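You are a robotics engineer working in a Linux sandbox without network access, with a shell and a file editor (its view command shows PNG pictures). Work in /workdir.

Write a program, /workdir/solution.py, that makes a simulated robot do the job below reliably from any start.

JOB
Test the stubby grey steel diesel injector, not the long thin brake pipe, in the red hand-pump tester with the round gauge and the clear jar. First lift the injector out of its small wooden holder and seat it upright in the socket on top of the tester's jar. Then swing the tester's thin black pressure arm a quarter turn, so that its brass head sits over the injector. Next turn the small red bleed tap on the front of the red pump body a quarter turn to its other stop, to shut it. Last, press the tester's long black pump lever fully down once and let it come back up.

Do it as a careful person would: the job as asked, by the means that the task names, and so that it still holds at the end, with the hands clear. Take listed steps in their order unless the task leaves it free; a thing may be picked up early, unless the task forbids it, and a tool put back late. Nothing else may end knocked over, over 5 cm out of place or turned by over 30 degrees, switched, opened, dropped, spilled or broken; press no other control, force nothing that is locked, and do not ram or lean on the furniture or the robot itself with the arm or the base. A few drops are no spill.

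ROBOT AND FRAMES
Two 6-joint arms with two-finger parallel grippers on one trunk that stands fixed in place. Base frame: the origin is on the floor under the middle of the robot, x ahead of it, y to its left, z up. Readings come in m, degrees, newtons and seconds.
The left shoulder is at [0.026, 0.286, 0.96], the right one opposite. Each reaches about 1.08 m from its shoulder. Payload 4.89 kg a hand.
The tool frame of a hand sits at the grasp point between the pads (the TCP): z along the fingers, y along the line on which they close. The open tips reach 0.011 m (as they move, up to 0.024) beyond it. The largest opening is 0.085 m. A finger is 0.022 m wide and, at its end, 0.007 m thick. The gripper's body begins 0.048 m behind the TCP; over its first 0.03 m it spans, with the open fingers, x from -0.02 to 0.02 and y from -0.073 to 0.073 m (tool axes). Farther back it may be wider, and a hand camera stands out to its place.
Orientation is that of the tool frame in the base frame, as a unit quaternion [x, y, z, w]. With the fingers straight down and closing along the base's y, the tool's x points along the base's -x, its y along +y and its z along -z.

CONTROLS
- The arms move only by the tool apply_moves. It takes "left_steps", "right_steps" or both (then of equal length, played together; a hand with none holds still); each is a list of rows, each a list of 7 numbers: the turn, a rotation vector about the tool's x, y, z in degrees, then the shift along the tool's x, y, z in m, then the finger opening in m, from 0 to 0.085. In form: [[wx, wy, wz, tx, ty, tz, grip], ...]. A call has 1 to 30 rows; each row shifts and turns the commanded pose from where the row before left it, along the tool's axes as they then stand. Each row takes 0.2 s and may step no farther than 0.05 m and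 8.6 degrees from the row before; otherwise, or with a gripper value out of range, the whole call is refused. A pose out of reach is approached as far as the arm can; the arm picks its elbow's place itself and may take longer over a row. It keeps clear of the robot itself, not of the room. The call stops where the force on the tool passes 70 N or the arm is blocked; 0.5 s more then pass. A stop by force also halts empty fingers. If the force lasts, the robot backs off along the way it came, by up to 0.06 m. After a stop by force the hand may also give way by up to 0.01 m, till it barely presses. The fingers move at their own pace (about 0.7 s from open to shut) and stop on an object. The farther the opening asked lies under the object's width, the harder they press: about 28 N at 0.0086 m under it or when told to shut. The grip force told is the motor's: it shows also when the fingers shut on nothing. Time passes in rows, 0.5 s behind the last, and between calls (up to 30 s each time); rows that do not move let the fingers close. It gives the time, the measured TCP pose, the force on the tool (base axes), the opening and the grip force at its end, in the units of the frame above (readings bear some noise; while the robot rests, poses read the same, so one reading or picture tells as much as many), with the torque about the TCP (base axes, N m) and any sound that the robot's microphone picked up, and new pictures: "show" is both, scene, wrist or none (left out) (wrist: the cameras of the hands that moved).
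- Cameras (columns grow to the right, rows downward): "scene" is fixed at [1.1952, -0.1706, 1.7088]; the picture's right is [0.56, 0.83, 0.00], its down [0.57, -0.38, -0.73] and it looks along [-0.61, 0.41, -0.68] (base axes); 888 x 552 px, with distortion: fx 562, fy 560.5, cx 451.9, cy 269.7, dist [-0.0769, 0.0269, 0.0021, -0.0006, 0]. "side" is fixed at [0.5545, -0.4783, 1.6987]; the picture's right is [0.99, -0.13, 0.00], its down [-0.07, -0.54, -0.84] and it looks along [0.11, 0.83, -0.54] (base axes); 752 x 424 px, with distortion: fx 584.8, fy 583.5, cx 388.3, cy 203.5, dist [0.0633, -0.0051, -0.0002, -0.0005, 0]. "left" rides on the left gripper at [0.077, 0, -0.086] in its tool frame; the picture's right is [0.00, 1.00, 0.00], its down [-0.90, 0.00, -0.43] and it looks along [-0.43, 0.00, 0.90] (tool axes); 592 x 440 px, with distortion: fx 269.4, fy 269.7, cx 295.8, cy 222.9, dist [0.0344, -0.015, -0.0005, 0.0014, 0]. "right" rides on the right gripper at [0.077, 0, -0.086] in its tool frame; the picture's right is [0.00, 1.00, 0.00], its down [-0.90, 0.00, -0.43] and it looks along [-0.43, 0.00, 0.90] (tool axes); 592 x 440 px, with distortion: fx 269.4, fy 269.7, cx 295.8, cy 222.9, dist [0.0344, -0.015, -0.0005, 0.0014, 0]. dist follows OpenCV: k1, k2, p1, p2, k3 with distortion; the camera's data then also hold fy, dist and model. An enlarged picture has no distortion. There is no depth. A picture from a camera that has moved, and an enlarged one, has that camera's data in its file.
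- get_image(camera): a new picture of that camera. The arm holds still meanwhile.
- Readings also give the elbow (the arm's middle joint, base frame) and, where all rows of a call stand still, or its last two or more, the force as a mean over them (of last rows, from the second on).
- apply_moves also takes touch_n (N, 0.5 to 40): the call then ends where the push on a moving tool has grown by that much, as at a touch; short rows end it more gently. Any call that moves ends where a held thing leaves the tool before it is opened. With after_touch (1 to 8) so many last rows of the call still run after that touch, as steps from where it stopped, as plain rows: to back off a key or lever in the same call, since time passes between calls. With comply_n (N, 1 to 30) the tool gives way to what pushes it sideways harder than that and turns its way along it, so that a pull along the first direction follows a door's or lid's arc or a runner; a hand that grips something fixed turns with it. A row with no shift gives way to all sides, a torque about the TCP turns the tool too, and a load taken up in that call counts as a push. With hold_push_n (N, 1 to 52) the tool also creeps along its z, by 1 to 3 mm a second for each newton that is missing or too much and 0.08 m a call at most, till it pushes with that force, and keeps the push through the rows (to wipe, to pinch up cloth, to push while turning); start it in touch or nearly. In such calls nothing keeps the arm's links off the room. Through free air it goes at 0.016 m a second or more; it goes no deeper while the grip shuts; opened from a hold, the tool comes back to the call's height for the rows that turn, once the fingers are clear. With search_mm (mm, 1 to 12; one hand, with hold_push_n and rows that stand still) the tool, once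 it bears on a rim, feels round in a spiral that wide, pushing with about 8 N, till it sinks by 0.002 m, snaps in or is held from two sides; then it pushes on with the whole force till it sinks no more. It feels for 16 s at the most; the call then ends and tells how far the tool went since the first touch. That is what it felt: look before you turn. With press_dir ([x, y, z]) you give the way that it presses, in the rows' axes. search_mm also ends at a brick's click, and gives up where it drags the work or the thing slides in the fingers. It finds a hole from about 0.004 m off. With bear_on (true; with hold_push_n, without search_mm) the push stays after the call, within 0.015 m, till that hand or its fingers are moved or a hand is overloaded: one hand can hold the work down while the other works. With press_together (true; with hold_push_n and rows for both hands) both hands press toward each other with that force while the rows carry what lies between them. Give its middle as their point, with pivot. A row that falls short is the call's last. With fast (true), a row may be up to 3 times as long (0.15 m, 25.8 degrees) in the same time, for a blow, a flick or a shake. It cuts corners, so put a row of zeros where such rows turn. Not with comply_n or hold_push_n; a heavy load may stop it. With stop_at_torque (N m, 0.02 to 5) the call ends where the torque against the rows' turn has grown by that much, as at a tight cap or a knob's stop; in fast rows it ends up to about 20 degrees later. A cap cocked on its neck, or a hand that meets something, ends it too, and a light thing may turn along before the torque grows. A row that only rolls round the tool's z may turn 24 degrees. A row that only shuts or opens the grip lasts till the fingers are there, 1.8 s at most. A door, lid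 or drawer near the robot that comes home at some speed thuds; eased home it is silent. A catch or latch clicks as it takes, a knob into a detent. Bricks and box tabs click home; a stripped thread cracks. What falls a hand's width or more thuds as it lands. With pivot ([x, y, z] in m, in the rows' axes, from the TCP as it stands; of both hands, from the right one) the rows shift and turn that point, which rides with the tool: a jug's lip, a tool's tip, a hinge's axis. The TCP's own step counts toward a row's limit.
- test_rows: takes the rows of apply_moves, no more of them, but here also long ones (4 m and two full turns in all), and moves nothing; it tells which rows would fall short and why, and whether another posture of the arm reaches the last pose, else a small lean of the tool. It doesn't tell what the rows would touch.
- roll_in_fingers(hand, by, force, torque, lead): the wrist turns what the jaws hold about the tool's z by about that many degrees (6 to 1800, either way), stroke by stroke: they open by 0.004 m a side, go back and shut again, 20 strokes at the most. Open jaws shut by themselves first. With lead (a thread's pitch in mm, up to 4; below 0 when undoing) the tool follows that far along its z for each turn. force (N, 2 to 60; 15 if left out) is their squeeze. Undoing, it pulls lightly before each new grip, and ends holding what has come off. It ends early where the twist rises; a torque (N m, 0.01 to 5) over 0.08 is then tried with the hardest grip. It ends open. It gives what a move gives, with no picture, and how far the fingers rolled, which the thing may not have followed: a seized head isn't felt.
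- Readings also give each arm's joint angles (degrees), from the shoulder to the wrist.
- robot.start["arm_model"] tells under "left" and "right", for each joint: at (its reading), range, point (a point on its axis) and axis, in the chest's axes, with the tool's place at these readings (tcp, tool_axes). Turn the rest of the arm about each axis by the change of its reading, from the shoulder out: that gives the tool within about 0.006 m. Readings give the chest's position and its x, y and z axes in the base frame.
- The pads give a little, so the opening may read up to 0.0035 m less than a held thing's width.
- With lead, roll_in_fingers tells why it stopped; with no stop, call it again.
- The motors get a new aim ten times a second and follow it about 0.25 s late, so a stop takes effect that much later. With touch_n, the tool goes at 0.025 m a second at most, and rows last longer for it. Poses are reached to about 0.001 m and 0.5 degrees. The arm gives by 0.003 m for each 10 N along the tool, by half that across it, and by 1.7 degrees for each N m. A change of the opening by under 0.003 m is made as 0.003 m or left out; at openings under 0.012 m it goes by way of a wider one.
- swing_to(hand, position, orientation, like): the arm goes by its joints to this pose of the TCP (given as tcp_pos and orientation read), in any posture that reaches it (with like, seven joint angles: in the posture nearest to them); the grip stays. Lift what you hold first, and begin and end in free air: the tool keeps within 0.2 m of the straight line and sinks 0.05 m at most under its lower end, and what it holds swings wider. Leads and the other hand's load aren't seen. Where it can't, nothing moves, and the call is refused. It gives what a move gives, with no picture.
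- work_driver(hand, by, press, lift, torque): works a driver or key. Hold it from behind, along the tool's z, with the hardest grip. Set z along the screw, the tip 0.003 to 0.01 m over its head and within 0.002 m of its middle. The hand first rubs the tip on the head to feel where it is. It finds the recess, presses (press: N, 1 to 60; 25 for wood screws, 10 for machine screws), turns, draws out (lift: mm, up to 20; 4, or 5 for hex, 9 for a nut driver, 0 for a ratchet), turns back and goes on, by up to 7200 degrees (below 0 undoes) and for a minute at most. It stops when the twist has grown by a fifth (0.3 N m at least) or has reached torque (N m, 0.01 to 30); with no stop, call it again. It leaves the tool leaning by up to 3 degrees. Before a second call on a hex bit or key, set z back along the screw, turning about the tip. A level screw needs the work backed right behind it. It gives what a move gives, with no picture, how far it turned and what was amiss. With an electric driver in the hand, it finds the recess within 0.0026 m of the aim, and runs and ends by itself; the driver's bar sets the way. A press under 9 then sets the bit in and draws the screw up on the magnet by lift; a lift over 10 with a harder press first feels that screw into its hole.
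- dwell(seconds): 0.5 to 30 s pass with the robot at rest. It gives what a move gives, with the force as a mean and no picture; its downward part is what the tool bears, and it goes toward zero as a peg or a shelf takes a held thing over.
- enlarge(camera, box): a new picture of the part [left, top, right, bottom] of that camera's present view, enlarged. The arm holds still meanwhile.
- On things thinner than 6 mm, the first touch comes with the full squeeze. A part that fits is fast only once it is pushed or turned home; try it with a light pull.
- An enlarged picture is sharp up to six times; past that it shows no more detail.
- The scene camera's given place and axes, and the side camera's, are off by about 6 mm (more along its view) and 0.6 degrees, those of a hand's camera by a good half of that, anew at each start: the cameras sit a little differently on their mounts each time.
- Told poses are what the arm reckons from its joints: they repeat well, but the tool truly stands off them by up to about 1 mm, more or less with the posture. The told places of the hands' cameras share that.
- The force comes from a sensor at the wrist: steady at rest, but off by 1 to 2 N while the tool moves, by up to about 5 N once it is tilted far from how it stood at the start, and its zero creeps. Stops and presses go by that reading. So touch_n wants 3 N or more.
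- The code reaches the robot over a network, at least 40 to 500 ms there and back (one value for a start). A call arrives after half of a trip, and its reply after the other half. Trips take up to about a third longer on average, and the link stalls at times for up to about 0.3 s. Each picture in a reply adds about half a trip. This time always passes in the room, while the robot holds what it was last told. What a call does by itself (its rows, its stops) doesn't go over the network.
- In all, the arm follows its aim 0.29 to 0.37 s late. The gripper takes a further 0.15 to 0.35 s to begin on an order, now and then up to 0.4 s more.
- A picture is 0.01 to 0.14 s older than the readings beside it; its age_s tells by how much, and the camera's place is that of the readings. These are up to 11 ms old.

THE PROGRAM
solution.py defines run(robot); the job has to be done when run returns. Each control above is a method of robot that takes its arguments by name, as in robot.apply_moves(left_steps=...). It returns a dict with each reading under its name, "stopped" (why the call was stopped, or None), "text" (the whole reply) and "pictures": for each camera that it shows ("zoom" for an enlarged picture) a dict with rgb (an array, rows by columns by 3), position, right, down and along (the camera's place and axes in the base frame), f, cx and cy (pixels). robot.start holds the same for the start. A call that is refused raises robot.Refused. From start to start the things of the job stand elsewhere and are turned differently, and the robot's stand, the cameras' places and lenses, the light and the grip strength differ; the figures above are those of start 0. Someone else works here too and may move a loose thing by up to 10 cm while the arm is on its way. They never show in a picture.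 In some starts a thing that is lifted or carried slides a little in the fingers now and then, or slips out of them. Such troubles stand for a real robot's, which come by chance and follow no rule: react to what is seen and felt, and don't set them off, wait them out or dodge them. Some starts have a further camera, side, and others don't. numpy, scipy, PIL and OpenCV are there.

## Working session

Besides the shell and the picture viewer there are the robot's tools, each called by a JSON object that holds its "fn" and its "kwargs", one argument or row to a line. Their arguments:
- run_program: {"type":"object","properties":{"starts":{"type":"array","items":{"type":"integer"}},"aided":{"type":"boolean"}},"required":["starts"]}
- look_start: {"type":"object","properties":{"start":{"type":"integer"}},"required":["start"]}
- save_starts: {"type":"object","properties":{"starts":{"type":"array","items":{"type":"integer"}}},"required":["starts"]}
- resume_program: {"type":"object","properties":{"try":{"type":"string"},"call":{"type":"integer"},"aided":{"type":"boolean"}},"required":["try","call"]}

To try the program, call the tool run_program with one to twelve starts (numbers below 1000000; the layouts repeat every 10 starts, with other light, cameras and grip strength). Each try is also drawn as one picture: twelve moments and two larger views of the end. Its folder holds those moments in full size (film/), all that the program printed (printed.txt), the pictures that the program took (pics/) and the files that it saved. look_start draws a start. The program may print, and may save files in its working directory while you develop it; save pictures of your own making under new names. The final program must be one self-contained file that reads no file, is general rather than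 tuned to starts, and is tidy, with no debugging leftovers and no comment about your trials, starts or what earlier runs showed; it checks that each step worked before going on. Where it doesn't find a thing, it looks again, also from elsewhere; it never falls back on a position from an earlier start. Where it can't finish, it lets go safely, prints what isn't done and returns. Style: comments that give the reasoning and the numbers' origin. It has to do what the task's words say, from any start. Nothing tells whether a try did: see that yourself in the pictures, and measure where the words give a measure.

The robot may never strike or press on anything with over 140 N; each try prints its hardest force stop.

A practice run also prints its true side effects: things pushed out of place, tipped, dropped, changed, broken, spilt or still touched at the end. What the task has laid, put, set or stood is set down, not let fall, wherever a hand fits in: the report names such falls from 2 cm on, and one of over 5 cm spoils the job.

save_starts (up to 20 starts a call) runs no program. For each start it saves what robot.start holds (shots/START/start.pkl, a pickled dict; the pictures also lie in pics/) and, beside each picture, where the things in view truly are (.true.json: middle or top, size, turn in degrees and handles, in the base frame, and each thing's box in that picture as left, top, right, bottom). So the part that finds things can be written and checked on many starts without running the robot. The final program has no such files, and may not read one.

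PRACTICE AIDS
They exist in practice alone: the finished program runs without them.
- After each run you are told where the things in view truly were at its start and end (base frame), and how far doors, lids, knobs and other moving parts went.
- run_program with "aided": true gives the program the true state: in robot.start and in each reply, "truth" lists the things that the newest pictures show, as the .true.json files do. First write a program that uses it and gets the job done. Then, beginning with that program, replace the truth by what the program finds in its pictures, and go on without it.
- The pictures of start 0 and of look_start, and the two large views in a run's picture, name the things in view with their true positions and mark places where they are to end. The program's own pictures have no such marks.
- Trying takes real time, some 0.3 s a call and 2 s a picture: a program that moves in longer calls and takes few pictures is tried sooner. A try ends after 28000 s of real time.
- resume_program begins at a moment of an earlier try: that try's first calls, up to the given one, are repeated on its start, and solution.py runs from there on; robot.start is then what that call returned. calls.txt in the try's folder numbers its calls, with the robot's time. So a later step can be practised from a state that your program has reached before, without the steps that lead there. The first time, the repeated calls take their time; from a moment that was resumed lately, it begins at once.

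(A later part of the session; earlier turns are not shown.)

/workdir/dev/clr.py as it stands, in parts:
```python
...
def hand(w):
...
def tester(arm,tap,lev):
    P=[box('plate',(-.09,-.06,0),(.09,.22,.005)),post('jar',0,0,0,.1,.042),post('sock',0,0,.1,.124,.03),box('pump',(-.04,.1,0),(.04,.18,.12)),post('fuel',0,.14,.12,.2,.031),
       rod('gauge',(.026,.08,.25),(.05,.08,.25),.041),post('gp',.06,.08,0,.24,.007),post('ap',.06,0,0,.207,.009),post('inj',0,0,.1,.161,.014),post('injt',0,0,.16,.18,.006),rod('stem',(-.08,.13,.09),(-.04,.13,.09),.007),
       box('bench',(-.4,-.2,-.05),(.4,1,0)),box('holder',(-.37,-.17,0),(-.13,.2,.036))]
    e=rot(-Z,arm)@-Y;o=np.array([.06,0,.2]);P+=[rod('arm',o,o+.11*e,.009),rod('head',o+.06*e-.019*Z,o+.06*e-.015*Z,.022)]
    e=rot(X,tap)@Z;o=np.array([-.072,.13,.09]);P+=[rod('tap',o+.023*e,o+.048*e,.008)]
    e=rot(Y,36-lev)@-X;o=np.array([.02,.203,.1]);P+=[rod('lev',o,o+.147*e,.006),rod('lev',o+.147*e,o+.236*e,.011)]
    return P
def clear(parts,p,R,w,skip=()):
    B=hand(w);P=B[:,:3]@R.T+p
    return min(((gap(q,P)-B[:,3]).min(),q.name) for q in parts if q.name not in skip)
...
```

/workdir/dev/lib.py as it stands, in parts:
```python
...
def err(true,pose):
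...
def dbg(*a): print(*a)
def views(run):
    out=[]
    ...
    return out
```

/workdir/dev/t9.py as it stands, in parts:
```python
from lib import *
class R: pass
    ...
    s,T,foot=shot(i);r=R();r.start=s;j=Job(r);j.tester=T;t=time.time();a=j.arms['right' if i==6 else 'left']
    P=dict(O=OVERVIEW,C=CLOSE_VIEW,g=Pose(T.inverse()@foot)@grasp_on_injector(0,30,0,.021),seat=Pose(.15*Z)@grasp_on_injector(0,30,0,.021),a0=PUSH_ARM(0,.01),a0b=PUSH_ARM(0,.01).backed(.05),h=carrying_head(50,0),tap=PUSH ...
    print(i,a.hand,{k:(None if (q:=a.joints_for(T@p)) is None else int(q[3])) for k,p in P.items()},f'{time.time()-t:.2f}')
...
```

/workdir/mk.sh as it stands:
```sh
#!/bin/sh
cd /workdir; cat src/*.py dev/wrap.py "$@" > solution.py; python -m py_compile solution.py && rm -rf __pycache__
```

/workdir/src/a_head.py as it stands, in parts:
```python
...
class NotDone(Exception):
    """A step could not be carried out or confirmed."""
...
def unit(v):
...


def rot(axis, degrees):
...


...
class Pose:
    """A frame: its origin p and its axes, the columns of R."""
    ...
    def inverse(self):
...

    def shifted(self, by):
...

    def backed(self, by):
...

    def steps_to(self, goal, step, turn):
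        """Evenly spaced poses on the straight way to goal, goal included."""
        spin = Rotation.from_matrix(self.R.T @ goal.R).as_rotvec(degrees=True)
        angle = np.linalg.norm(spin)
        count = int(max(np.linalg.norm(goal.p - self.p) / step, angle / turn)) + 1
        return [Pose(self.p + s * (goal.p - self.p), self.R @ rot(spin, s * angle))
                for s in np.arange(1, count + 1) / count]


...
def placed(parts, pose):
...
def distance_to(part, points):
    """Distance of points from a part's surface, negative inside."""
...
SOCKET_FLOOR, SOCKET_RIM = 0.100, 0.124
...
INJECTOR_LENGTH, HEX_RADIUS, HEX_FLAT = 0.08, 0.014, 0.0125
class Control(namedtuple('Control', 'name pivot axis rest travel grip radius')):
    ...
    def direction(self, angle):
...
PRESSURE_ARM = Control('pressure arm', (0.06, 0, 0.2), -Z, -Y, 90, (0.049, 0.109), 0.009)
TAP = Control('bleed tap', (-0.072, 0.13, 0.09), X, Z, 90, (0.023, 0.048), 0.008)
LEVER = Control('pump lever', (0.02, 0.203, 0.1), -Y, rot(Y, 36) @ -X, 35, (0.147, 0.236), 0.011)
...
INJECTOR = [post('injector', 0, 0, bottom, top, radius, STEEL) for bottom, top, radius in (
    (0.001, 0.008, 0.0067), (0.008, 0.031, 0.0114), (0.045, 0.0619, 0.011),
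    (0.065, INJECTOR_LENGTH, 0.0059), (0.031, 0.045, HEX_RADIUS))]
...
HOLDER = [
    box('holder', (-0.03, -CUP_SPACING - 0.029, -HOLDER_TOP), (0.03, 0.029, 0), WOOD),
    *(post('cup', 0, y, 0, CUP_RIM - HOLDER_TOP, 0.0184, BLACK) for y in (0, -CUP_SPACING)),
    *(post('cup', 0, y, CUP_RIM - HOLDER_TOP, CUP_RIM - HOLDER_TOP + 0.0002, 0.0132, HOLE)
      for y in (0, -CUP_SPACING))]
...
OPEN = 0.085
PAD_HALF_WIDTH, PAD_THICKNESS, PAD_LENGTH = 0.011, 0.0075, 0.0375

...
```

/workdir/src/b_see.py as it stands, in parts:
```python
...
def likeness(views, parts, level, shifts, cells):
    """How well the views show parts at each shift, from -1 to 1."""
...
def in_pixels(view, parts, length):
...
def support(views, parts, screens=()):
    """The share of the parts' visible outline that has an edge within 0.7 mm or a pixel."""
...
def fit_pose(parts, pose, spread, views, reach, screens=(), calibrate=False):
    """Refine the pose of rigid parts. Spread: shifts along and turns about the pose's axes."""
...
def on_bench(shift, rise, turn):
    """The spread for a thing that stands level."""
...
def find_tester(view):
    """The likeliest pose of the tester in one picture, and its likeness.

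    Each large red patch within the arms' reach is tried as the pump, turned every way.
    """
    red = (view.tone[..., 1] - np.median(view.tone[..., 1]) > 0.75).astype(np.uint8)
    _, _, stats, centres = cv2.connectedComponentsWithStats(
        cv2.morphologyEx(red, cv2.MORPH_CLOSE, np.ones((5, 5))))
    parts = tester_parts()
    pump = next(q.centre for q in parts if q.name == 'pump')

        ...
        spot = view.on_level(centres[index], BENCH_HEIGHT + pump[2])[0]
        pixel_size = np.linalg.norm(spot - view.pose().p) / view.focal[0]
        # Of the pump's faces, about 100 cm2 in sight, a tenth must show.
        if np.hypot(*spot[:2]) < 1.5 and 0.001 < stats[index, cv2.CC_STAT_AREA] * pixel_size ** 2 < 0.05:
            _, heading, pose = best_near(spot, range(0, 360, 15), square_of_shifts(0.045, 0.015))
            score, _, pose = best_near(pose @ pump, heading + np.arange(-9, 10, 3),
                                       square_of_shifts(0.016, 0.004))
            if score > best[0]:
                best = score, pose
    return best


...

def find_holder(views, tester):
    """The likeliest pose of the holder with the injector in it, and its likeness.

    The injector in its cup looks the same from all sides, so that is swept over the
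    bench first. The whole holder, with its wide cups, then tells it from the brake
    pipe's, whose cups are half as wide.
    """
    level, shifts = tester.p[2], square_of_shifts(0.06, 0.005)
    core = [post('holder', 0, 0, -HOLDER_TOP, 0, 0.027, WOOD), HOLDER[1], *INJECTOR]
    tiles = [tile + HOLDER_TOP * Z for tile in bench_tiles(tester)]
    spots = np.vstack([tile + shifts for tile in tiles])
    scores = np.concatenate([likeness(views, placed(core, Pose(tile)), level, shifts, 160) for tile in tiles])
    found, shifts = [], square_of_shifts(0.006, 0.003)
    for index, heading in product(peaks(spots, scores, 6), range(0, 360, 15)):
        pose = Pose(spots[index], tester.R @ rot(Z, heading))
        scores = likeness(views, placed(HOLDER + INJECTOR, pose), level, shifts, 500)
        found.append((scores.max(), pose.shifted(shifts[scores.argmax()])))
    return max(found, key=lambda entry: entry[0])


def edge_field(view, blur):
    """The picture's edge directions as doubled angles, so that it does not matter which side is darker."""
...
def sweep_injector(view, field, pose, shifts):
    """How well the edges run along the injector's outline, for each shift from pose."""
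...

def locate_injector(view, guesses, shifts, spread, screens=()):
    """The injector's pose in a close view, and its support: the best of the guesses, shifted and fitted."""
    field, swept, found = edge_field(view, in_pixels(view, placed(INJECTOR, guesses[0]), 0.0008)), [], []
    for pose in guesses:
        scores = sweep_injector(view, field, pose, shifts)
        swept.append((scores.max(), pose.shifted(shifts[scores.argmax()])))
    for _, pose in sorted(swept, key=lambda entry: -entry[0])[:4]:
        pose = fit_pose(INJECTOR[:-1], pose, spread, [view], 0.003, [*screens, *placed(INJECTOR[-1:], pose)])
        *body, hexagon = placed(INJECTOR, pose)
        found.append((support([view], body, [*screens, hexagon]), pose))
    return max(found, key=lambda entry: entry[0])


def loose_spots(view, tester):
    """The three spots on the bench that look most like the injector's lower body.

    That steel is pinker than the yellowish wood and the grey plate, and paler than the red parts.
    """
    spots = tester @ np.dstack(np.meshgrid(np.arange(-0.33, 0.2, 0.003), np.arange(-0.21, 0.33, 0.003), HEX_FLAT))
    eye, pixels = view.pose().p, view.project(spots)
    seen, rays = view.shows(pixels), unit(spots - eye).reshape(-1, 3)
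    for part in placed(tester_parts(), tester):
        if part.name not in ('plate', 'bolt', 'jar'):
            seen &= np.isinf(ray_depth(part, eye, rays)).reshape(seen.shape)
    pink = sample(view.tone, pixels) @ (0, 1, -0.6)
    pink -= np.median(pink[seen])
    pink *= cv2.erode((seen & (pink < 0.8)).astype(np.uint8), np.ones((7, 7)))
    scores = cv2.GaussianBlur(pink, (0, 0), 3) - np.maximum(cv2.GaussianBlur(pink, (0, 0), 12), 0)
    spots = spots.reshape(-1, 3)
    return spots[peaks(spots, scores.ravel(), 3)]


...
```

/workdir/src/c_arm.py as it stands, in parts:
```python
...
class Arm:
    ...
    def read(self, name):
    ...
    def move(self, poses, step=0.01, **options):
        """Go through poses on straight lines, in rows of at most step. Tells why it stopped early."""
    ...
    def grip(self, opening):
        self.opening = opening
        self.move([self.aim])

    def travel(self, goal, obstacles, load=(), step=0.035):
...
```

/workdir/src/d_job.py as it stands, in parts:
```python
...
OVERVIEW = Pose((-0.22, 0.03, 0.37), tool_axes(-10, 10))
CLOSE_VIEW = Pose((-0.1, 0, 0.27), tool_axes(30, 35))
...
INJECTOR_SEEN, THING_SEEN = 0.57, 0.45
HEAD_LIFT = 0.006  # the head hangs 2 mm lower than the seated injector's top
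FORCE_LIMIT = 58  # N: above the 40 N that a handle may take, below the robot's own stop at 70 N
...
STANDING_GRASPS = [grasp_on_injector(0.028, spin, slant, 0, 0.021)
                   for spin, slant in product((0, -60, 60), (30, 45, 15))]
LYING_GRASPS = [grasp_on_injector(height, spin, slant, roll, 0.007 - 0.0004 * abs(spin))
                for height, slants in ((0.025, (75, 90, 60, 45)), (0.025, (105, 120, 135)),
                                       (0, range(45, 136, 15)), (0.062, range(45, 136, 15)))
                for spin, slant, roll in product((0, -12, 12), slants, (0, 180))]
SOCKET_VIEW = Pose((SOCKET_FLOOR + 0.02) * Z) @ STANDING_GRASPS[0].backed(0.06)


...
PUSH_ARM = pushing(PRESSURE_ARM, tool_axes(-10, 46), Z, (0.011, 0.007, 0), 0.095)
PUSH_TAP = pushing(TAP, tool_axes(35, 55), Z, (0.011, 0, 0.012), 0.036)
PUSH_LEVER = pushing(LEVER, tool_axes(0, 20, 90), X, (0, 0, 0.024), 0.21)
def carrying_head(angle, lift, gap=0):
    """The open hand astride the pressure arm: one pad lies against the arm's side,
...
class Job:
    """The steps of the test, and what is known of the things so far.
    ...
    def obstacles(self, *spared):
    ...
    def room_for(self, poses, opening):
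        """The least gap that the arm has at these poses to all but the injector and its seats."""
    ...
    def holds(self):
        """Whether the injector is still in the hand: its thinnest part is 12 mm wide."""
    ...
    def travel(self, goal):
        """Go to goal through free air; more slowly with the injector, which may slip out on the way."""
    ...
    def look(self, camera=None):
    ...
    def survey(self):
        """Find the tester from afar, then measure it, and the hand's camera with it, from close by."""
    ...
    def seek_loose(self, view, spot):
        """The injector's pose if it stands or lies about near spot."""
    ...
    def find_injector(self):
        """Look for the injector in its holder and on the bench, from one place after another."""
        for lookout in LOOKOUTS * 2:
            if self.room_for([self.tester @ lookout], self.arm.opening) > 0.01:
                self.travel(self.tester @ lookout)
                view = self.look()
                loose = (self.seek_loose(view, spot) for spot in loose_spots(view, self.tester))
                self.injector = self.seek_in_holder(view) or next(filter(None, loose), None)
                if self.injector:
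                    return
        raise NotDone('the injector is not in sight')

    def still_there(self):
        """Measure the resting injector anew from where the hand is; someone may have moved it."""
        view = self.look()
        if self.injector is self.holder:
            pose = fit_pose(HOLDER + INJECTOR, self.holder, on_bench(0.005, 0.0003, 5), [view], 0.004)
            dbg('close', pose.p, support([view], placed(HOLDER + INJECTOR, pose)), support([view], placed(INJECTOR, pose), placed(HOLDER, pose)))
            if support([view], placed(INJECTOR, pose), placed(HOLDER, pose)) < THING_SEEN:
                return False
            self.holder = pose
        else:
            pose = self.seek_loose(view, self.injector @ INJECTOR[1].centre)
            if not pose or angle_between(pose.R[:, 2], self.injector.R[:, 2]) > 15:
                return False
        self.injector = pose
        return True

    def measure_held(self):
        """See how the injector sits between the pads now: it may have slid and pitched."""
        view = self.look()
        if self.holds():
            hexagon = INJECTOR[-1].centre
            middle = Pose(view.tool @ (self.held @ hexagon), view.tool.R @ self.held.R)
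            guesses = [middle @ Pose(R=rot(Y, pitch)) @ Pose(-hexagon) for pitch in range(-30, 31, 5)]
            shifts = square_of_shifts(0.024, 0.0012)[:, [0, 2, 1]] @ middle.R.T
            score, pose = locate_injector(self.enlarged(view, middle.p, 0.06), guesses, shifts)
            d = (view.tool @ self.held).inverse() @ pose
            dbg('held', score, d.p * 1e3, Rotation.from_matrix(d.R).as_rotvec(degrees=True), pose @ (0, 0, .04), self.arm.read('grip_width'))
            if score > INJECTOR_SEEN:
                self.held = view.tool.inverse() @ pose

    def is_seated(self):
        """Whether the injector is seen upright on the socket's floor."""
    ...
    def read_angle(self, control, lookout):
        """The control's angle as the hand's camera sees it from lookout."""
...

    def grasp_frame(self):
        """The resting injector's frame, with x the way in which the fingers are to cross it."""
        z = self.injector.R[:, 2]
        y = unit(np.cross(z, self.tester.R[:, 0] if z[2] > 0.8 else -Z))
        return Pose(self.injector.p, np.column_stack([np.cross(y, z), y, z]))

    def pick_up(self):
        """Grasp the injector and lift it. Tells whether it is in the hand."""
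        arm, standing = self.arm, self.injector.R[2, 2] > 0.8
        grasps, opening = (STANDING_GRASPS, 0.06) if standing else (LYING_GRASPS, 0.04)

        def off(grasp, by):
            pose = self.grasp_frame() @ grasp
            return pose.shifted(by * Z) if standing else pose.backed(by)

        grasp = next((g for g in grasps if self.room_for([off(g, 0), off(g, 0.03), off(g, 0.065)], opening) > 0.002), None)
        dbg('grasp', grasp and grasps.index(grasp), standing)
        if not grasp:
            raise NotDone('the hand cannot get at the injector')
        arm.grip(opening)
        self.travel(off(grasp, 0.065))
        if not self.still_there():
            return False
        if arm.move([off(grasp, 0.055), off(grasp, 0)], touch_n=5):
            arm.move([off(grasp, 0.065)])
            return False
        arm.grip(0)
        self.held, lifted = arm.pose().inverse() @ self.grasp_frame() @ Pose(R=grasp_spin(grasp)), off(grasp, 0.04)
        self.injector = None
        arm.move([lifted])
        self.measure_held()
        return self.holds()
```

```bash
cd /workdir && python - <<'E'
s=open('src/d_job.py').read()
i=s.index('    def grasp_frame(self):')
s=s[:i]+'''    def pick_up(self):
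        """Grasp the injector and lift it. Tells whether it is in the hand."""
        arm, standing = self.arm, self.injector.R[2, 2] > 0.8
        grasps, opening, across = (STANDING_GRASPS, 0.06, self.tester.R @ X) if standing else (LYING_GRASPS, 0.04, -Z)

        def way_out(grasp):
            pose = self.injector.facing(across) @ grasp
            return [pose.shifted(by * Z) if standing else pose.backed(by) for by in (0, 0.04, 0.065)]

        grasp = next((g for g in grasps if self.room_for(way_out(g), opening) > 0.002), None)
        dbg('grasp', grasp and grasps.index(grasp), standing)
        if not grasp:
            raise NotDone('the hand cannot get at the injector')
        arm.grip(opening)
        self.travel(way_out(grasp)[-1])
        if not self.still_there():
            return False
        at, lifted, off = way_out(grasp)
        if arm.move([off, at], touch_n=5) or not self.still_there():
            arm.move([off])
            return False
        arm.grip(0)
        self.held, self.injector = (arm.pose().inverse() @ self.injector).facing(Z), None
        arm.move([lifted])
        self.measure_held()
        return self.holds()

    def set_down(self, places):
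        """Lower the injector to the first of these poses that the arm has room for.

        The fingers open only once it is felt to stand at that depth. Tells whether they did."""
        arm = self.arm

        def tool_at(place, height):
            return place.shifted(height * Z) @ self.held.inverse()

        def choose():
            return next((place for place in places if self.room_for(
                [tool_at(place, 0.05), tool_at(place, 0), tool_at(place, 0.02).backed(0.06)], 0.05) > 0.001), None)

        for _ in range(4):
            place = self.holds() and choose()
            if place:
                self.travel(tool_at(place, 0.05))
                self.measure_held()
            place = self.holds() and choose()
            dbg('place', place and places.index(place), len(places))
            if not place:
                break
            above, over_rim, beyond_floor = (tool_at(place, height) for height in (0.05, 0.03, -0.004))
            if not arm.move([above, over_rim], touch_n=6):
                arm.move([beyond_floor], 0.003, touch_n=6)
            dbg('foot', self.holds() and (arm.pose() @ self.held).p - place.p)
            if self.holds() and arm.pose().p[2] > tool_at(place, 0.004).p[2]:
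                self.measure_held()  # it has met the rim, unless it slid on the way down
            if self.holds() and arm.pose().p[2] < tool_at(place, 0.006).p[2]:
                arm.grip(0.05)
                self.held, self.injector = None, place
                arm.move([arm.aim.backed(0.06).shifted(0.02 * Z)], 0.02)
                return True
            arm.move([above])
        return False

    def set_aside(self):
        """Stand the injector back in its holder, or else lay it on the open bench, top end to the front."""
        if self.holder and self.set_down(upright_at(self.holder.p, self.tester)):
            return True
        spots = self.tester @ [(-0.2, y, HEX_FLAT) for y in (-0.08, 0.02, 0.12)]
        gaps = np.min([distance_to(q, spots) for q in self.obstacles('bench')], axis=0)
        return self.set_down([Pose(spots[gaps.argmax()], self.tester.R @ rot(Z, heading) @ rot(Y, 90))
                              @ Pose(-INJECTOR[-1].centre) for heading in (180, 150, 210, 120, 240)])

    def seat_injector(self):
        self.survey()
        for _ in range(8):
            self.find_injector()
            if not self.pick_up():
                continue
            if not self.set_down(upright_at(self.tester @ (SOCKET_FLOOR * Z), self.tester)):
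                if self.set_aside():
                    continue
                if self.holds():
                    break
                # It has slipped out, perhaps into the socket.
                self.travel(self.tester @ CLOSE_VIEW)
                self.arm.grip(OPEN)
            if self.is_seated():
                return
        raise NotDone('the injector does not go into the socket')

    # The controls

    def follow(self, poses, step=0.01, **options):
        """Move through poses given in the tester's frame."""
        if self.arm.move([self.tester @ pose for pose in poses], step, **options):
            raise NotDone('the hand met more resistance than it should')

    def reach_in(self, pose, opening):
        """Bring the fingers to pose along their own length."""
        self.arm.grip(opening)
        self.travel(self.tester @ pose.backed(0.05))
        self.follow([pose], touch_n=20)

    def drive(self, poses, hinge=np.zeros(3)):
        """Follow poses against a handle's resistance.

        The arm yields some 0.4 mm for each newton. So that a stiff handle does not turn
        the fingers aside, the aim leads by what the arm last yielded; but not along the
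        hinge, where that would only build up friction.
        """
        for first in range(0, len(poses), 3):
            if np.linalg.norm(self.arm.read('ft_force')) > FORCE_LIMIT:
                raise NotDone('a handle does not give way')
            yielded = (self.arm.aim.p - self.arm.pose().p) @ self.tester.R * (1 - abs(hinge))
            self.follow([pose.shifted(yielded) for pose in poses[first:first + 3]], 0.006)
            dbg('  drive', yielded * 1e3, ((self.tester.inverse() @ self.arm.pose()).p - poses[first:first + 3][-1].p) * 1e3, self.arm.read('ft_force') @ self.tester.R)

    def press_home(self, control, end):
        """Ease a handle against its stop, near the pose end: there 3 mm more aim gain under 1 mm."""
        arm, onward = self.arm, self.tester.R @ control.onward(control.travel)
        for _ in range(10):
            before = arm.pose().p
            if np.linalg.norm(arm.read('ft_force')) > FORCE_LIMIT or arm.move([arm.aim.shifted(0.003 * onward)], 0.001):
                break
            dbg(control.name, (arm.pose().p - before) @ onward * 1e3, (arm.pose().p - self.tester @ end.p) @ self.tester.R * 1e3, arm.read('ft_force') @ self.tester.R)
            if (arm.pose().p - before) @ onward < 0.001 and (self.tester @ end.p - arm.pose().p) @ onward < 0.005:
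                return True
        return False

    def swing_arm(self):
        """Swung freely, the head would meet the injector's top from the side and tip it in the
        socket. So the arm is only pushed till the head is near, and the head is carried the rest."""
        self.reach_in(PUSH_ARM(0, 0.01), 0)
        self.drive([PUSH_ARM(angle) for angle in np.linspace(0, 55, 15)], PRESSURE_ARM.axis)
        self.follow([PUSH_ARM(55, 0.008), PUSH_ARM(55, 0.008).backed(0.045).shifted(0.01 * Z)])
        self.angles[PRESSURE_ARM.name] = 55
        angle = self.read_angle(PRESSURE_ARM, CLOSE_VIEW)
        if angle < 40:
            raise NotDone('the pressure arm did not follow the push')
        for _ in range(3):
            self.reach_in(carrying_head(angle, -0.004, 0.002), OPEN)
            self.drive([carrying_head(angle, min(0.002 * row, HEAD_LIFT), 0.002) for row in range(1, 10)])
            self.drive([carrying_head(a, HEAD_LIFT) for a in np.linspace(angle, 90, 15)])
            self.press_home(PRESSURE_ARM, carrying_head(90, HEAD_LIFT))
            low = carrying_head(90, -0.003, 0.002)
            self.follow([carrying_head(90, HEAD_LIFT, 0.002), low], 0.003)
            self.follow([low.backed(0.06)])
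            self.angles[PRESSURE_ARM.name] = 90
            upright, angle = self.is_seated(), self.read_angle(PRESSURE_ARM, CLOSE_VIEW)
            if upright and angle > 86:
                return
        raise NotDone('the head does not sit over an upright injector')

    def shut_tap(self):
        angle = 0
        for _ in range(3):
            self.reach_in(PUSH_TAP(angle, 0.008), 0)
            self.drive([PUSH_TAP(a) for a in np.linspace(angle, 90, 15)], TAP.axis)
            self.press_home(TAP, PUSH_TAP(90))
            self.follow([PUSH_TAP(90, 0.006), PUSH_TAP(90, 0.006).backed(0.05)])
            self.angles[TAP.name] = 90
            angle = self.read_angle(TAP, CLOSE_VIEW)
            if angle > 84:
                return
        raise NotDone('the tap does not stay at its stop')

    def pump(self):
        """One stroke only. The fingers go back up with the lever, so that it does not fly."""
        self.reach_in(PUSH_LEVER(0, 0.008), 0)
        stroke = [PUSH_LEVER(angle) for angle in np.linspace(0, LEVER.travel - 3, 18)]
        self.drive(stroke, LEVER.axis)
        bottomed = self.press_home(LEVER, PUSH_LEVER(LEVER.travel))
        self.follow([*stroke[::-1], PUSH_LEVER(0, 0.008), PUSH_LEVER(0, 0.008).backed(0.05)])
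        if not bottomed:
            raise NotDone('the lever did not go fully down')
        if all(self.read_angle(LEVER, lookout) > 5 for lookout in (OVERVIEW, CLOSE_VIEW)):
            raise NotDone('the lever did not come back up')

    def withdraw(self):
        """After a failure: set down what the hand holds, and bring it clear."""
        arm = self.arm
        if self.holds() and not self.set_aside():
            arm.move([arm.aim.shifted((self.tester.p[2] - arm.aim.p[2]) * Z)], touch_n=5)
            arm.grip(0.05)
        arm.move([arm.pose().backed(0.05)], touch_n=20)
        self.travel(self.tester @ OVERVIEW)


def run(robot):
    job = Job(robot)
    steps = [('seating the injector', job.seat_injector), ('swinging the pressure arm over it', job.swing_arm),
             ('shutting the bleed tap', job.shut_tap), ('the pump stroke', job.pump)]
    try:
        while steps:
            steps[0][1]()
            steps.pop(0)
        print('Done: injector seated, pressure arm over it, bleed tap shut, one pump stroke made.')
    except (NotDone, robot.Refused) as reason:
        print(f'Not done: {", ".join(name for name, _ in steps)} ({reason}).')
        try:
            if job.arm:
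                job.withdraw()
        except (NotDone, robot.Refused) as hindrance:
            print(f'The hand could not be brought clear ({hindrance}).')
'''
s=s.replace('''SOCKET_VIEW = Pose((SOCKET_FLOOR + 0.02) * Z) @ STANDING_GRASPS[0].backed(0.06)
''','''

def upright_at(foot, tester):
    """Poses of the injector standing on foot, with the hand in front of the tester or ever farther round."""
    return [Pose(foot, tester.R @ rot(Z, heading)) for heading in (0, 15, -15, 30, -30, 45, -45)]
''')
s=s.replace('''        self.travel(self.tester @ lookout)
        middle = control.point''','''        self.travel(self.tester @ lookout)
        self.arm.grip(OPEN)
        middle = control.point''')
s=s.replace('''                self.travel(self.tester @ lookout)
                view = self.look()
                loose =''','''                self.travel(self.tester @ lookout)
                self.arm.grip(OPEN)
                view = self.look()
                loose =''')
open('src/d_job.py','w').write(s)

s=open('src/a_head.py').read()
s=s.replace('''    def steps_to(self''','''    def facing(self, direction):
        """This frame, turned about its z till its x points as nearly as it can along direction."""
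        z = self.R[:, 2]
        y = unit(np.cross(z, direction))
        return Pose(self.p, np.column_stack([np.cross(y, z), y, z]))

    def steps_to(self''')
s=s.replace("PAD_HALF_WIDTH, PAD_THICKNESS, PAD_LENGTH = 0.011, 0.0075, 0.0375","PAD_HALF_WIDTH, PAD_THICKNESS = 0.011, 0.0075")
open('src/a_head.py','w').write(s)

s=open('src/b_see.py').read()
a=s.index('def locate_injector(');b=s.index('def loose_spots(')
s=s[:a]+'''def fit_injector(view, pose, spread, screens=()):
    """The support of the injector's round parts when fitted from pose, and the fitted pose."""
    for reach in (0.004, 0.002):
        pose = fit_pose(INJECTOR[:-1], pose, spread, [view], reach, [*screens, *placed(INJECTOR[-1:], pose)])
    *body, hexagon = placed(INJECTOR, pose)
    return support([view], body, [*screens, hexagon]), pose


def locate_injector(view, guesses, shifts):
    """As fit_injector, but from the best of many guesses, each tried at all shifts."""
    field, swept = edge_field(view, in_pixels(view, placed(INJECTOR, guesses[0]), 0.0008)), []
    for pose in guesses:
        scores = sweep_injector(view, field, pose, shifts)
        swept.append((scores.max(), pose.shifted(shifts[scores.argmax()])))
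    swept.sort(key=lambda entry: -entry[0])
    return max((fit_injector(view, pose, (0.004, 0.004, 0.004, 8, 8, 0.001)) for _, pose in swept[:4]),
               key=lambda entry: entry[0])


'''+s[b:]
s=s.replace('''    """The likeliest pose of the tester in one picture, and its likeness.
''','''    """The likeliest pose of the tester in one picture, if any.
''').replace('''                best = score, pose
    return best
''','''                best = score, pose
    return best[1]
''')
s=s.replace('def find_holder(views, tester):','def find_holder(view, tester):').replace("with the injector in it, and its likeness.","with the injector in it.")
s=s.replace("likeness(views, placed(core","likeness([view], placed(core").replace("likeness(views, placed(HOLDER + INJECTOR, pose), level, shifts, 500)\n        found.append((scores.max(), pose.shifted(shifts[scores.argmax()])))\n    return max(found, key=lambda entry: entry[0])","likeness([view], placed(HOLDER + INJECTOR, pose), level, shifts, 500)\n        found.append((scores.max(), pose.shifted(shifts[scores.argmax()])))\n    return max(found, key=lambda entry: entry[0])[1]")
open('src/b_see.py','w').write(s)
E
./mk.sh
sed -i 's/grasp_on_injector(0,30,0,.021)/STANDING_GRASPS[0]/g' dev/t9.py; cd dev; python t9.py
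cat > u5.py <<'E'
from lib import *
for r in [f'009_start{i}' for i in range(20,30)]+[f'010_start{i}' for i in (29,30,31,32,33,34,36,37)]:
    out=[]
    for v in views(r):
        if 'pick_up' in v.where:
            pose = fit_pose(HOLDER + INJECTOR, v.holder, on_bench(0.005, 0.0003, 5), [v], 0.004)
            out+=[round(support([v], placed(INJECTOR, pose), placed(HOLDER, pose)),2),err(v.holder,pose)[:3]]
            w=[]
            for d in((.015,0,0),(0,.015,0),(-.02,.01,0),(0,-.06,0)):
                pose = fit_pose(HOLDER + INJECTOR, v.holder@Pose(d), on_bench(0.005, 0.0003, 5), [v], 0.004)
                w.append(support([v], placed(INJECTOR, pose), placed(HOLDER, pose)))
            out.append(np.array(w))
    print(r,*out)
E
python u5.py
```

```text
0 left {'O': 57, 'C': 64, 'g': 110, 'seat': 53, 'a0': 32, 'a0b': 42, 'h': 54, 'tap': 90, 'tap90': 84, 'l0': 74, 'l': 99} 0.05
1 left {'O': 56, 'C': 76, 'g': 110, 'seat': 57, 'a0': 51, 'a0b': 58, 'h': 75, 'tap': 89, 'tap90': 88, 'l0': 52, 'l': 81} 0.04
2 left {'O': 66, 'C': 73, 'g': 120, 'seat': 65, 'a0': 50, 'a0b': 57, 'h': 66, 'tap': 99, 'tap90': 93, 'l0': 82, 'l': 108} 0.04
3 left {'O': 57, 'C': 64, 'g': 92, 'seat': 53, 'a0': 32, 'a0b': 42, 'h': 54, 'tap': 90, 'tap90': 84, 'l0': 74, 'l': 99} 0.04
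4 left {'O': 40, 'C': 64, 'g': 109, 'seat': 38, 'a0': 30, 'a0b': 40, 'h': 63, 'tap': 76, 'tap90': 75, 'l0': 29, 'l': 66} 0.04
5 left {'O': 48, 'C': 73, 'g': 106, 'seat': 51, 'a0': 47, 'a0b': 54, 'h': 74, 'tap': 82, 'tap90': 83, 'l0': 35, 'l': 69} 0.05
6 right {'O': 74, 'C': 107, 'g': 131, 'seat': 94, 'a0': 100, 'a0b': 101, 'h': 120, 'tap': 109, 'tap90': 116, 'l0': 57, 'l': 82} 0.04
7 left {'O': 66, 'C': 73, 'g': 117, 'seat': 65, 'a0': 49, 'a0b': 56, 'h': 66, 'tap': 99, 'tap90': 93, 'l0': 82, 'l': 108} 0.04
8 left {'O': 57, 'C': 64, 'g': 109, 'seat': 53, 'a0': 32, 'a0b': 42, 'h': 54, 'tap': 90, 'tap90': 84, 'l0': 74, 'l': 99} 0.04
9 left {'O': 47, 'C': 66, 'g': 104, 'seat': 44, 'a0': 33, 'a0b': 43, 'h': 63, 'tap': 81, 'tap90': 79, 'l0': 45, 'l': 76} 0.04
[-0.    0.    0.05]
009_start20 0.67 [ 0.   -0.61  0.2 ] [0.19 0.11 0.2  0.08] 0.71 [-0.15  0.29  0.75] [0.22 0.26 0.21 0.22]
009_start21 0.7 [-0.08 -0.51 -0.23] [0.2  0.13 0.18 0.06] 0.7 [-0.61  0.08  0.95] [0.45 0.28 0.25 0.16]
009_start22 0.69 [0.65 0.01 0.12] [0.31 0.16 0.2  0.11] 0.76 [0.33 0.36 0.33] [0.35 0.25 0.22 0.28]
009_start23 0.65 [-0.02 -0.5  -0.32] [0.27 0.14 0.22 0.09] 0.76 [-0.1   0.02  0.43] [0.25 0.19 0.3  0.19]
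009_start24 0.67 [-0.36 -0.24 -0.71] [0.25 0.16 0.21 0.09] 0.72 [-0.26 -0.14  0.8 ] [0.53 0.29 0.27 0.12]
009_start25 0.77 [ 0.02 -0.29 -0.02] [0.22 0.12 0.2  0.05] 0.77 [-0.13  0.25  0.62] [0.43 0.3  0.2  0.14]
009_start26 0.67 [ 0.35 -0.24 -0.28] [0.26 0.21 0.22 0.12] 0.74 [-0.41  0.07  0.7 ] [0.32 0.21 0.25 0.13]
009_start27 0.8 [ 0.22 -0.06 -0.7 ] [0.2  0.13 0.18 0.11] 0.76 [-0.44  0.24  0.67] [0.35 0.24 0.22 0.09]
009_start28 0.7 [ 0.04 -0.63  0.04] [0.22 0.16 0.18 0.07] 0.73 [0.27 0.42 0.37] [0.3  0.28 0.28 0.12]
009_start29 0.72 [-0.42 -0.66 -0.33] [0.18 0.13 0.18 0.06] 0.78 [-0.42 -0.21  0.6 ] [0.46 0.27 0.29 0.11]
010_start29 0.69 [-0.47 -0.8  -0.65] [0.21 0.11 0.2  0.05] 0.76 [-0.41  0.25  0.52] [0.36 0.3  0.25 0.16]
010_start30 0.71 [0.28 0.25 0.14] [0.16 0.23 0.19 0.09] 0.7 [0.05 0.03 0.04] [0.21 0.26 0.2  0.27]
010_start31 0.59 [ 0.86 -0.65 -0.6 ] [0.23 0.07 0.15 0.05] 0.61 [ 0.02 -0.09  0.2 ] [0.21 0.23 0.23 0.1 ]
010_start32 0.79 [-0.43 -0.36 -0.21] [0.23 0.14 0.23 0.12] 0.76 [ 0.01 -0.29 -0.21] [0.3  0.23 0.2  0.25]
010_start33 0.63 [-0.09 -0.34 -0.37] [0.22 0.16 0.18 0.1 ] 0.76 [ 0.12 -0.13  0.1 ] [0.61 0.25 0.39 0.13]
010_start34 0.72 [ 0.13 -0.31 -0.6 ] [0.19 0.16 0.18 0.1 ] 0.78 [0.12 0.11 0.18] [0.3  0.22 0.25 0.14]
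010_start36 0.66 [-0.03 -0.43 -0.75] [0.28 0.16 0.21 0.08] 0.73 [-0.17  0.39  0.3 ] [0.27 0.24 0.29 0.12]
010_start37 0.64 [ 0.53 -0.52 -0.47] [0.16 0.13 0.16 0.12] 0.6 [-0.21  0.09  0.56] [0.18 0.2  0.22 0.11]
```

```bash
cd /workdir && python - <<'E'
s=open('src/d_job.py').read()
a=s.index('    def still_there(self):');b=s.index('    def measure_held(self):')
s=s[:a]+'''    def still_there(self, within):
        """Measure the resting injector anew from where the hand is; someone may have moved it."""
        view = self.look()
        if self.injector is self.holder:
            pose = fit_pose(HOLDER + INJECTOR, self.holder, on_bench(0.005, 0.0003, 5), [view], 0.004)
            dbg('close', pose.p, support([view], placed(HOLDER + INJECTOR, pose)), support([view], placed(INJECTOR, pose), placed(HOLDER, pose)))
            if support([view], placed(INJECTOR, pose), placed(HOLDER, pose)) < THING_SEEN:
                return False
            self.holder = pose
        else:
            pose = self.seek_loose(view, self.injector @ INJECTOR[1].centre)
        ends = [0 * Z, INJECTOR_LENGTH * Z]
        if not pose or np.linalg.norm(pose @ ends - self.injector @ ends, axis=1).max() > within:
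            return False
        self.injector = pose
        return True

'''+s[b:]
s=s.replace("        if not self.still_there():\n","        if not self.still_there(0.02):\n").replace("or not self.still_there():","or not self.still_there(0.005):")
open('src/d_job.py','w').write(s)
s=open('src/c_arm.py').read()
s=s.replace('''        self.opening = opening
        self.move([self.aim])
''','''        if opening != self.opening:
            self.opening = opening
            self.move([self.aim])
''')
open('src/c_arm.py','w').write(s)
E
./mk.sh
```

```text
(no output)
```

{"fn": "run_program", "kwargs": {
  "starts": [29,37,28,23,26,24]
}}

```text
start 29: the program ran to its end; ended at 194 s after 106 calls; force stops 0; side effects: none; picture: runs/011_start29/film.png
truly, at the start (base frame, m): diesel injector middle [0.598, -0.038, 0.912], turned -45.0 degrees; diesel nozzle tester holder top [0.771, -0.176, 0.96], turned -135.0 degrees; diesel nozzle tester pressure pipe middle [0.772, -0.261, 1.06], turned to 0.0 degrees (shut 0.0, open 90.0); diesel nozzle tester bleed tap middle [0.812, -0.034, 0.975], turned to 90.0 degrees (shut 0.0, open 90.0); diesel nozzle tester pump lever middle [0.853, 0.025, 1.037], turned to -0.0 degrees (shut 0.0, open 35.0)
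truly, at the end (base frame, m): diesel injector middle [0.772, -0.178, 1.0], turned -46.0 degrees; diesel nozzle tester holder top [0.771, -0.176, 0.96], turned -135.0 degrees; diesel nozzle tester pressure pipe middle [0.771, -0.177, 1.06], turned to 90.0 degrees (shut 0.0, open 90.0); diesel nozzle tester bleed tap middle [0.794, -0.051, 0.95], turned to -0.0 degrees (shut 0.0, open 90.0); diesel nozzle tester pump lever middle [0.853, 0.025, 1.037], turned to -0.0 degrees (shut 0.0, open 35.0); diesel nozzle tester bar gauge needle middle [0.856, -0.133, 1.105], turned to 20.8 degrees (shut 0.0, open 270.0); diesel nozzle tester sealing head middle [0.771, -0.176, 1.045], slid to 0.0022 (shut 0.0, open 0.008); nozzle holder middle [0.577, -0.059, 0.878], turned -135.0 degrees
truly, parts that move: diesel nozzle tester pressure pipe turns from 0 (shut) to 90 (open) degrees: 0 at the start, 0 to 90 on the way, 90 at the end; diesel nozzle tester bleed tap turns from 0 (shut) to 90 (open) degrees: 90 at the start, -0 to 90 on the way, -0 at the end; diesel nozzle tester pump lever turns from 0 (shut) to 35 (open) degrees: -0 at the start, -0 to 35 on the way, -0 at the end; diesel nozzle tester bar gauge needle turns from 0 (shut) to 270 (open) degrees: -0 at the start, -0 to 20.8 on the way, 20.8 at the end; diesel nozzle tester sealing head slides from 0 (shut) to 8 (open) mm: -0 at the start, -0 to 6.3 on the way, 2.2 at the end; springs drawer slides from 0 (shut) to 351 (open) mm: 0 at the start, 0 to 0 on the way, 0 at the end; pipe flaring press lever turns from 0 (shut) to 70 (open) degrees: -0 at the start, -0 to -0 on the way, -0 at the end; pipe flaring press punch slides from 0 (shut) to 44 (open) mm: -0 at the start, -0 to -0 on the way, -0 at the end
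Done: injector seated, pressure arm over it, bleed tap shut, one pump stroke made.

start 37: the program ran to its end; ended at 205 s after 104 calls; force stops 0; side effects: none; picture: runs/011_start37/film.png
truly, at the start (base frame, m): diesel injector middle [0.583, 0.1, 0.912], turned 0.0 degrees; diesel nozzle tester holder top [0.87, 0.17, 0.96], turned -90.0 degrees; diesel nozzle tester pressure pipe middle [0.93, 0.111, 1.06], turned to 0.0 degrees (shut 0.0, open 90.0); diesel nozzle tester bleed tap middle [0.798, 0.3, 0.975], turned to 90.0 degrees (shut 0.0, open 90.0); diesel nozzle tester pump lever middle [0.786, 0.37, 1.037], turned to -0.0 degrees (shut 0.0, open 35.0)
truly, at the end (base frame, m): diesel injector middle [0.869, 0.169, 1.0], turned 0.0 degrees; diesel nozzle tester holder top [0.87, 0.17, 0.96], turned -90.0 degrees; diesel nozzle tester pressure pipe middle [0.871, 0.17, 1.06], turned to 90.0 degrees (shut 0.0, open 90.0); diesel nozzle tester bleed tap middle [0.798, 0.275, 0.95], turned to -0.0 degrees (shut 0.0, open 90.0); diesel nozzle tester pump lever middle [0.786, 0.37, 1.037], turned to -0.0 degrees (shut 0.0, open 35.0); diesel nozzle tester bar gauge needle middle [0.9, 0.261, 1.105], turned to 20.5 degrees (shut 0.0, open 270.0); diesel nozzle tester sealing head middle [0.87, 0.17, 1.045], slid to 0.0022 (shut 0.0, open 0.008); nozzle holder middle [0.583, 0.07, 0.878], turned -90.0 degrees
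truly, parts that move: diesel nozzle tester pressure pipe turns from 0 (shut) to 90 (open) degrees: 0 at the start, 0 to 90 on the way, 90 at the end; diesel nozzle tester bleed tap turns from 0 (shut) to 90 (open) degrees: 90 at the start, -0 to 90 on the way, -0 at the end; diesel nozzle tester pump lever turns from 0 (shut) to 35 (open) degrees: -0 at the start, -0 to 35 on the way, -0 at the end; diesel nozzle tester sealing head slides from 0 (shut) to 8 (open) mm: -0 at the start, -0 to 5.9 on the way, 2.2 at the end; diesel nozzle tester bar gauge needle turns from 0 (shut) to 270 (open) degrees: -0 at the start, -0 to 20.5 on the way, 20.5 at the end; springs drawer slides from 0 (shut) to 351 (open) mm: 0 at the start, 0 to 0 on the way, 0 at the end; pipe flaring press lever turns from 0 (shut) to 70 (open) degrees: -0 at the start, -0 to -0 on the way, -0 at the end; pipe flaring press punch slides from 0 (shut) to 44 (open) mm: -0 at the start, -0 to -0 on the way, -0 at the end
Done: injector seated, pressure arm over it, bleed tap shut, one pump stroke made.

start 28: the program ran to its end; ended at 207 s after 105 calls; force stops 0; side effects: none; picture: runs/011_start28/film.png
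truly, at the start (base frame, m): diesel injector middle [0.7, 0.206, 0.912], turned 0.0 degrees; diesel nozzle tester holder top [0.92, 0.17, 0.96], turned -90.0 degrees; diesel nozzle tester pressure pipe middle [0.98, 0.111, 1.06], turned to 0.0 degrees (shut 0.0, open 90.0); diesel nozzle tester bleed tap middle [0.848, 0.3, 0.975], turned to 90.0 degrees (shut 0.0, open 90.0); diesel nozzle tester pump lever middle [0.836, 0.37, 1.037], turned to -0.0 degrees (shut 0.0, open 35.0)
truly, at the end (base frame, m): diesel injector middle [0.92, 0.17, 1.0], turned 0.0 degrees; diesel nozzle tester holder top [0.92, 0.17, 0.96], turned -90.0 degrees; diesel nozzle tester pressure pipe middle [0.921, 0.17, 1.06], turned to 90.0 degrees (shut 0.0, open 90.0); diesel nozzle tester bleed tap middle [0.848, 0.275, 0.95], turned to -0.0 degrees (shut 0.0, open 90.0); diesel nozzle tester pump lever middle [0.836, 0.37, 1.037], turned to -0.0 degrees (shut 0.0, open 35.0); diesel nozzle tester bar gauge needle middle [0.95, 0.261, 1.105], turned to 20.9 degrees (shut 0.0, open 270.0); diesel nozzle tester sealing head middle [0.92, 0.17, 1.045], slid to 0.0022 (shut 0.0, open 0.008); nozzle holder middle [0.7, 0.176, 0.878], turned -90.0 degrees
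truly, parts that move: diesel nozzle tester pressure pipe turns from 0 (shut) to 90 (open) degrees: 0 at the start, 0 to 90 on the way, 90 at the end; diesel nozzle tester bleed tap turns from 0 (shut) to 90 (open) degrees: 90 at the start, -0 to 90 on the way, -0 at the end; diesel nozzle tester pump lever turns from 0 (shut) to 35 (open) degrees: -0 at the start, -0 to 35 on the way, -0 at the end; diesel nozzle tester bar gauge needle turns from 0 (shut) to 270 (open) degrees: -0 at the start, -0 to 20.9 on the way, 20.9 at the end; diesel nozzle tester sealing head slides from 0 (shut) to 8 (open) mm: -0 at the start, -0 to 5.7 on the way, 2.2 at the end; springs drawer slides from 0 (shut) to 351 (open) mm: 0 at the start, 0 to 0 on the way, 0 at the end; pipe flaring press lever turns from 0 (shut) to 70 (open) degrees: -0 at the start, -0 to -0 on the way, -0 at the end; pipe flaring press punch slides from 0 (shut) to 44 (open) mm: -0 at the start, -0 to -0 on the way, -0 at the end
Done: injector seated, pressure arm over it, bleed tap shut, one pump stroke made.

start 23: the program ran to its end; ended at 210 s after 105 calls; force stops 0; side effects: none; picture: runs/011_start23/film.png
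truly, at the start (base frame, m): diesel injector middle [0.749, 0.1, 0.912], turned 0.0 degrees; diesel nozzle tester holder top [0.92, 0.17, 0.96], turned -90.0 degrees; diesel nozzle tester pressure pipe middle [0.98, 0.111, 1.06], turned to 0.0 degrees (shut 0.0, open 90.0); diesel nozzle tester bleed tap middle [0.848, 0.3, 0.975], turned to 90.0 degrees (shut 0.0, open 90.0); diesel nozzle tester pump lever middle [0.836, 0.37, 1.037], turned to -0.0 degrees (shut 0.0, open 35.0)
truly, at the end (base frame, m): diesel injector middle [0.92, 0.169, 1.0], turned -1.0 degrees; diesel nozzle tester holder top [0.92, 0.17, 0.96], turned -90.0 degrees; diesel nozzle tester pressure pipe middle [0.921, 0.17, 1.06], turned to 90.0 degrees (shut 0.0, open 90.0); diesel nozzle tester bleed tap middle [0.848, 0.275, 0.95], turned to -0.0 degrees (shut 0.0, open 90.0); diesel nozzle tester pump lever middle [0.836, 0.37, 1.037], turned to -0.0 degrees (shut 0.0, open 35.0); diesel nozzle tester bar gauge needle middle [0.95, 0.261, 1.105], turned to 20.9 degrees (shut 0.0, open 270.0); diesel nozzle tester sealing head middle [0.92, 0.17, 1.045], slid to 0.0022 (shut 0.0, open 0.008); nozzle holder middle [0.749, 0.07, 0.878], turned -90.0 degrees
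truly, parts that move: diesel nozzle tester pressure pipe turns from 0 (shut) to 90 (open) degrees: 0 at the start, 0 to 90 on the way, 90 at the end; diesel nozzle tester bleed tap turns from 0 (shut) to 90 (open) degrees: 90 at the start, -0 to 90 on the way, -0 at the end; diesel nozzle tester pump lever turns from 0 (shut) to 35 (open) degrees: -0 at the start, -0 to 35 on the way, -0 at the end; diesel nozzle tester sealing head slides from 0 (shut) to 8 (open) mm: -0 at the start, -0 to 4.4 on the way, 2.2 at the end; diesel nozzle tester bar gauge needle turns from 0 (shut) to 270 (open) degrees: -0 at the start, -0 to 20.9 on the way, 20.9 at the end; springs drawer slides from 0 (shut) to 351 (open) mm: 0 at the start, 0 to 0 on the way, 0 at the end; pipe flaring press lever turns from 0 (shut) to 70 (open) degrees: -0 at the start, -0 to -0 on the way, -0 at the end; pipe flaring press punch slides from 0 (shut) to 44 (open) mm: -0 at the start, -0 to -0 on the way, -0 at the end
Done: injector seated, pressure arm over it, bleed tap shut, one pump stroke made.

start 26: the program ran to its end; ended at 192 s after 106 calls; force stops 0; side effects: none; picture: runs/011_start26/film.png
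truly, at the start (base frame, m): diesel injector middle [0.555, -0.413, 0.912], turned -45.0 degrees; diesel nozzle tester holder top [0.736, -0.495, 0.96], turned -135.0 degrees; diesel nozzle tester pressure pipe middle [0.736, -0.579, 1.06], turned to 0.0 degrees (shut 0.0, open 90.0); diesel nozzle tester bleed tap middle [0.777, -0.352, 0.975], turned to 90.0 degrees (shut 0.0, open 90.0); diesel nozzle tester pump lever middle [0.818, -0.293, 1.037], turned to -0.0 degrees (shut 0.0, open 35.0)
truly, at the end (base frame, m): diesel injector middle [0.734, -0.496, 1.0], turned -45.0 degrees; diesel nozzle tester holder top [0.736, -0.495, 0.96], turned -135.0 degrees; diesel nozzle tester pressure pipe middle [0.736, -0.495, 1.06], turned to 90.0 degrees (shut 0.0, open 90.0); diesel nozzle tester bleed tap middle [0.759, -0.369, 0.95], turned to -0.0 degrees (shut 0.0, open 90.0); diesel nozzle tester pump lever middle [0.818, -0.293, 1.037], turned to -0.0 degrees (shut 0.0, open 35.0); diesel nozzle tester bar gauge needle middle [0.82, -0.451, 1.105], turned to 20.9 degrees (shut 0.0, open 270.0); diesel nozzle tester sealing head middle [0.736, -0.495, 1.045], slid to 0.0022 (shut 0.0, open 0.008); nozzle holder middle [0.534, -0.435, 0.878], turned -135.0 degrees
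truly, parts that move: diesel nozzle tester pressure pipe turns from 0 (shut) to 90 (open) degrees: 0 at the start, 0 to 90 on the way, 90 at the end; diesel nozzle tester bleed tap turns from 0 (shut) to 90 (open) degrees: 90 at the start, -0 to 90 on the way, -0 at the end; diesel nozzle tester pump lever turns from 0 (shut) to 35 (open) degrees: -0 at the start, -0 to 35 on the way, -0 at the end; diesel nozzle tester bar gauge needle turns from 0 (shut) to 270 (open) degrees: -0 at the start, -0 to 20.9 on the way, 20.9 at the end; diesel nozzle tester sealing head slides from 0 (shut) to 8 (open) mm: -0 at the start, -0 to 5.7 on the way, 2.2 at the end; springs drawer slides from 0 (shut) to 351 (open) mm: 0 at the start, 0 to 0 on the way, 0 at the end; pipe flaring press lever turns from 0 (shut) to 70 (open) degrees: -0 at the start, -0 to -0 on the way, -0 at the end; pipe flaring press punch slides from 0 (shut) to 44 (open) mm: -0 at the start, -0 to -0 on the way, -0 at the end
Done: injector seated, pressure arm over it, bleed tap shut, one pump stroke made.

start 24: the program ran to its end; ended at 207 s after 106 calls; force stops 0; side effects: none; picture: runs/011_start24/film.png
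truly, at the start (base frame, m): diesel injector middle [0.61, 0.026, 0.912], turned -45.0 degrees; diesel nozzle tester holder top [0.841, -0.106, 0.96], turned -135.0 degrees; diesel nozzle tester pressure pipe middle [0.842, -0.19, 1.06], turned to 0.0 degrees (shut 0.0, open 90.0); diesel nozzle tester bleed tap middle [0.882, 0.037, 0.975], turned to 90.0 degrees (shut 0.0, open 90.0); diesel nozzle tester pump lever middle [0.924, 0.096, 1.037], turned to -0.0 degrees (shut 0.0, open 35.0)
truly, at the end (base frame, m): diesel injector middle [0.841, -0.106, 1.0], turned -45.0 degrees; diesel nozzle tester holder top [0.841, -0.106, 0.96], turned -135.0 degrees; diesel nozzle tester pressure pipe middle [0.842, -0.106, 1.06], turned to 90.0 degrees (shut 0.0, open 90.0); diesel nozzle tester bleed tap middle [0.865, 0.019, 0.95], turned to -0.0 degrees (shut 0.0, open 90.0); diesel nozzle tester pump lever middle [0.924, 0.096, 1.037], turned to -0.0 degrees (shut 0.0, open 35.0); diesel nozzle tester bar gauge needle middle [0.926, -0.063, 1.105], turned to 20.4 degrees (shut 0.0, open 270.0); diesel nozzle tester sealing head middle [0.841, -0.106, 1.045], slid to 0.0022 (shut 0.0, open 0.008); nozzle holder middle [0.589, 0.005, 0.878], turned -135.0 degrees
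truly, parts that move: diesel nozzle tester pressure pipe turns from 0 (shut) to 90 (open) degrees: 0 at the start, 0 to 90 on the way, 90 at the end; diesel nozzle tester bleed tap turns from 0 (shut) to 90 (open) degrees: 90 at the start, -0 to 90 on the way, -0 at the end; diesel nozzle tester pump lever turns from 0 (shut) to 35 (open) degrees: -0 at the start, -0 to 35 on the way, -0 at the end; diesel nozzle tester sealing head slides from 0 (shut) to 8 (open) mm: -0 at the start, -0 to 5.8 on the way, 2.2 at the end; diesel nozzle tester bar gauge needle turns from 0 (shut) to 270 (open) degrees: -0 at the start, -0 to 20.4 on the way, 20.4 at the end; springs drawer slides from 0 (shut) to 351 (open) mm: 0 at the start, 0 to 0 on the way, 0 at the end; pipe flaring press lever turns from 0 (shut) to 70 (open) degrees: -0 at the start, -0 to -0 on the way, -0 at the end; pipe flaring press punch slides from 0 (shut) to 44 (open) mm: -0 at the start, -0 to -0 on the way, -0 at the end
Done: injector seated, pressure arm over it, bleed tap shut, one pump stroke made.
```

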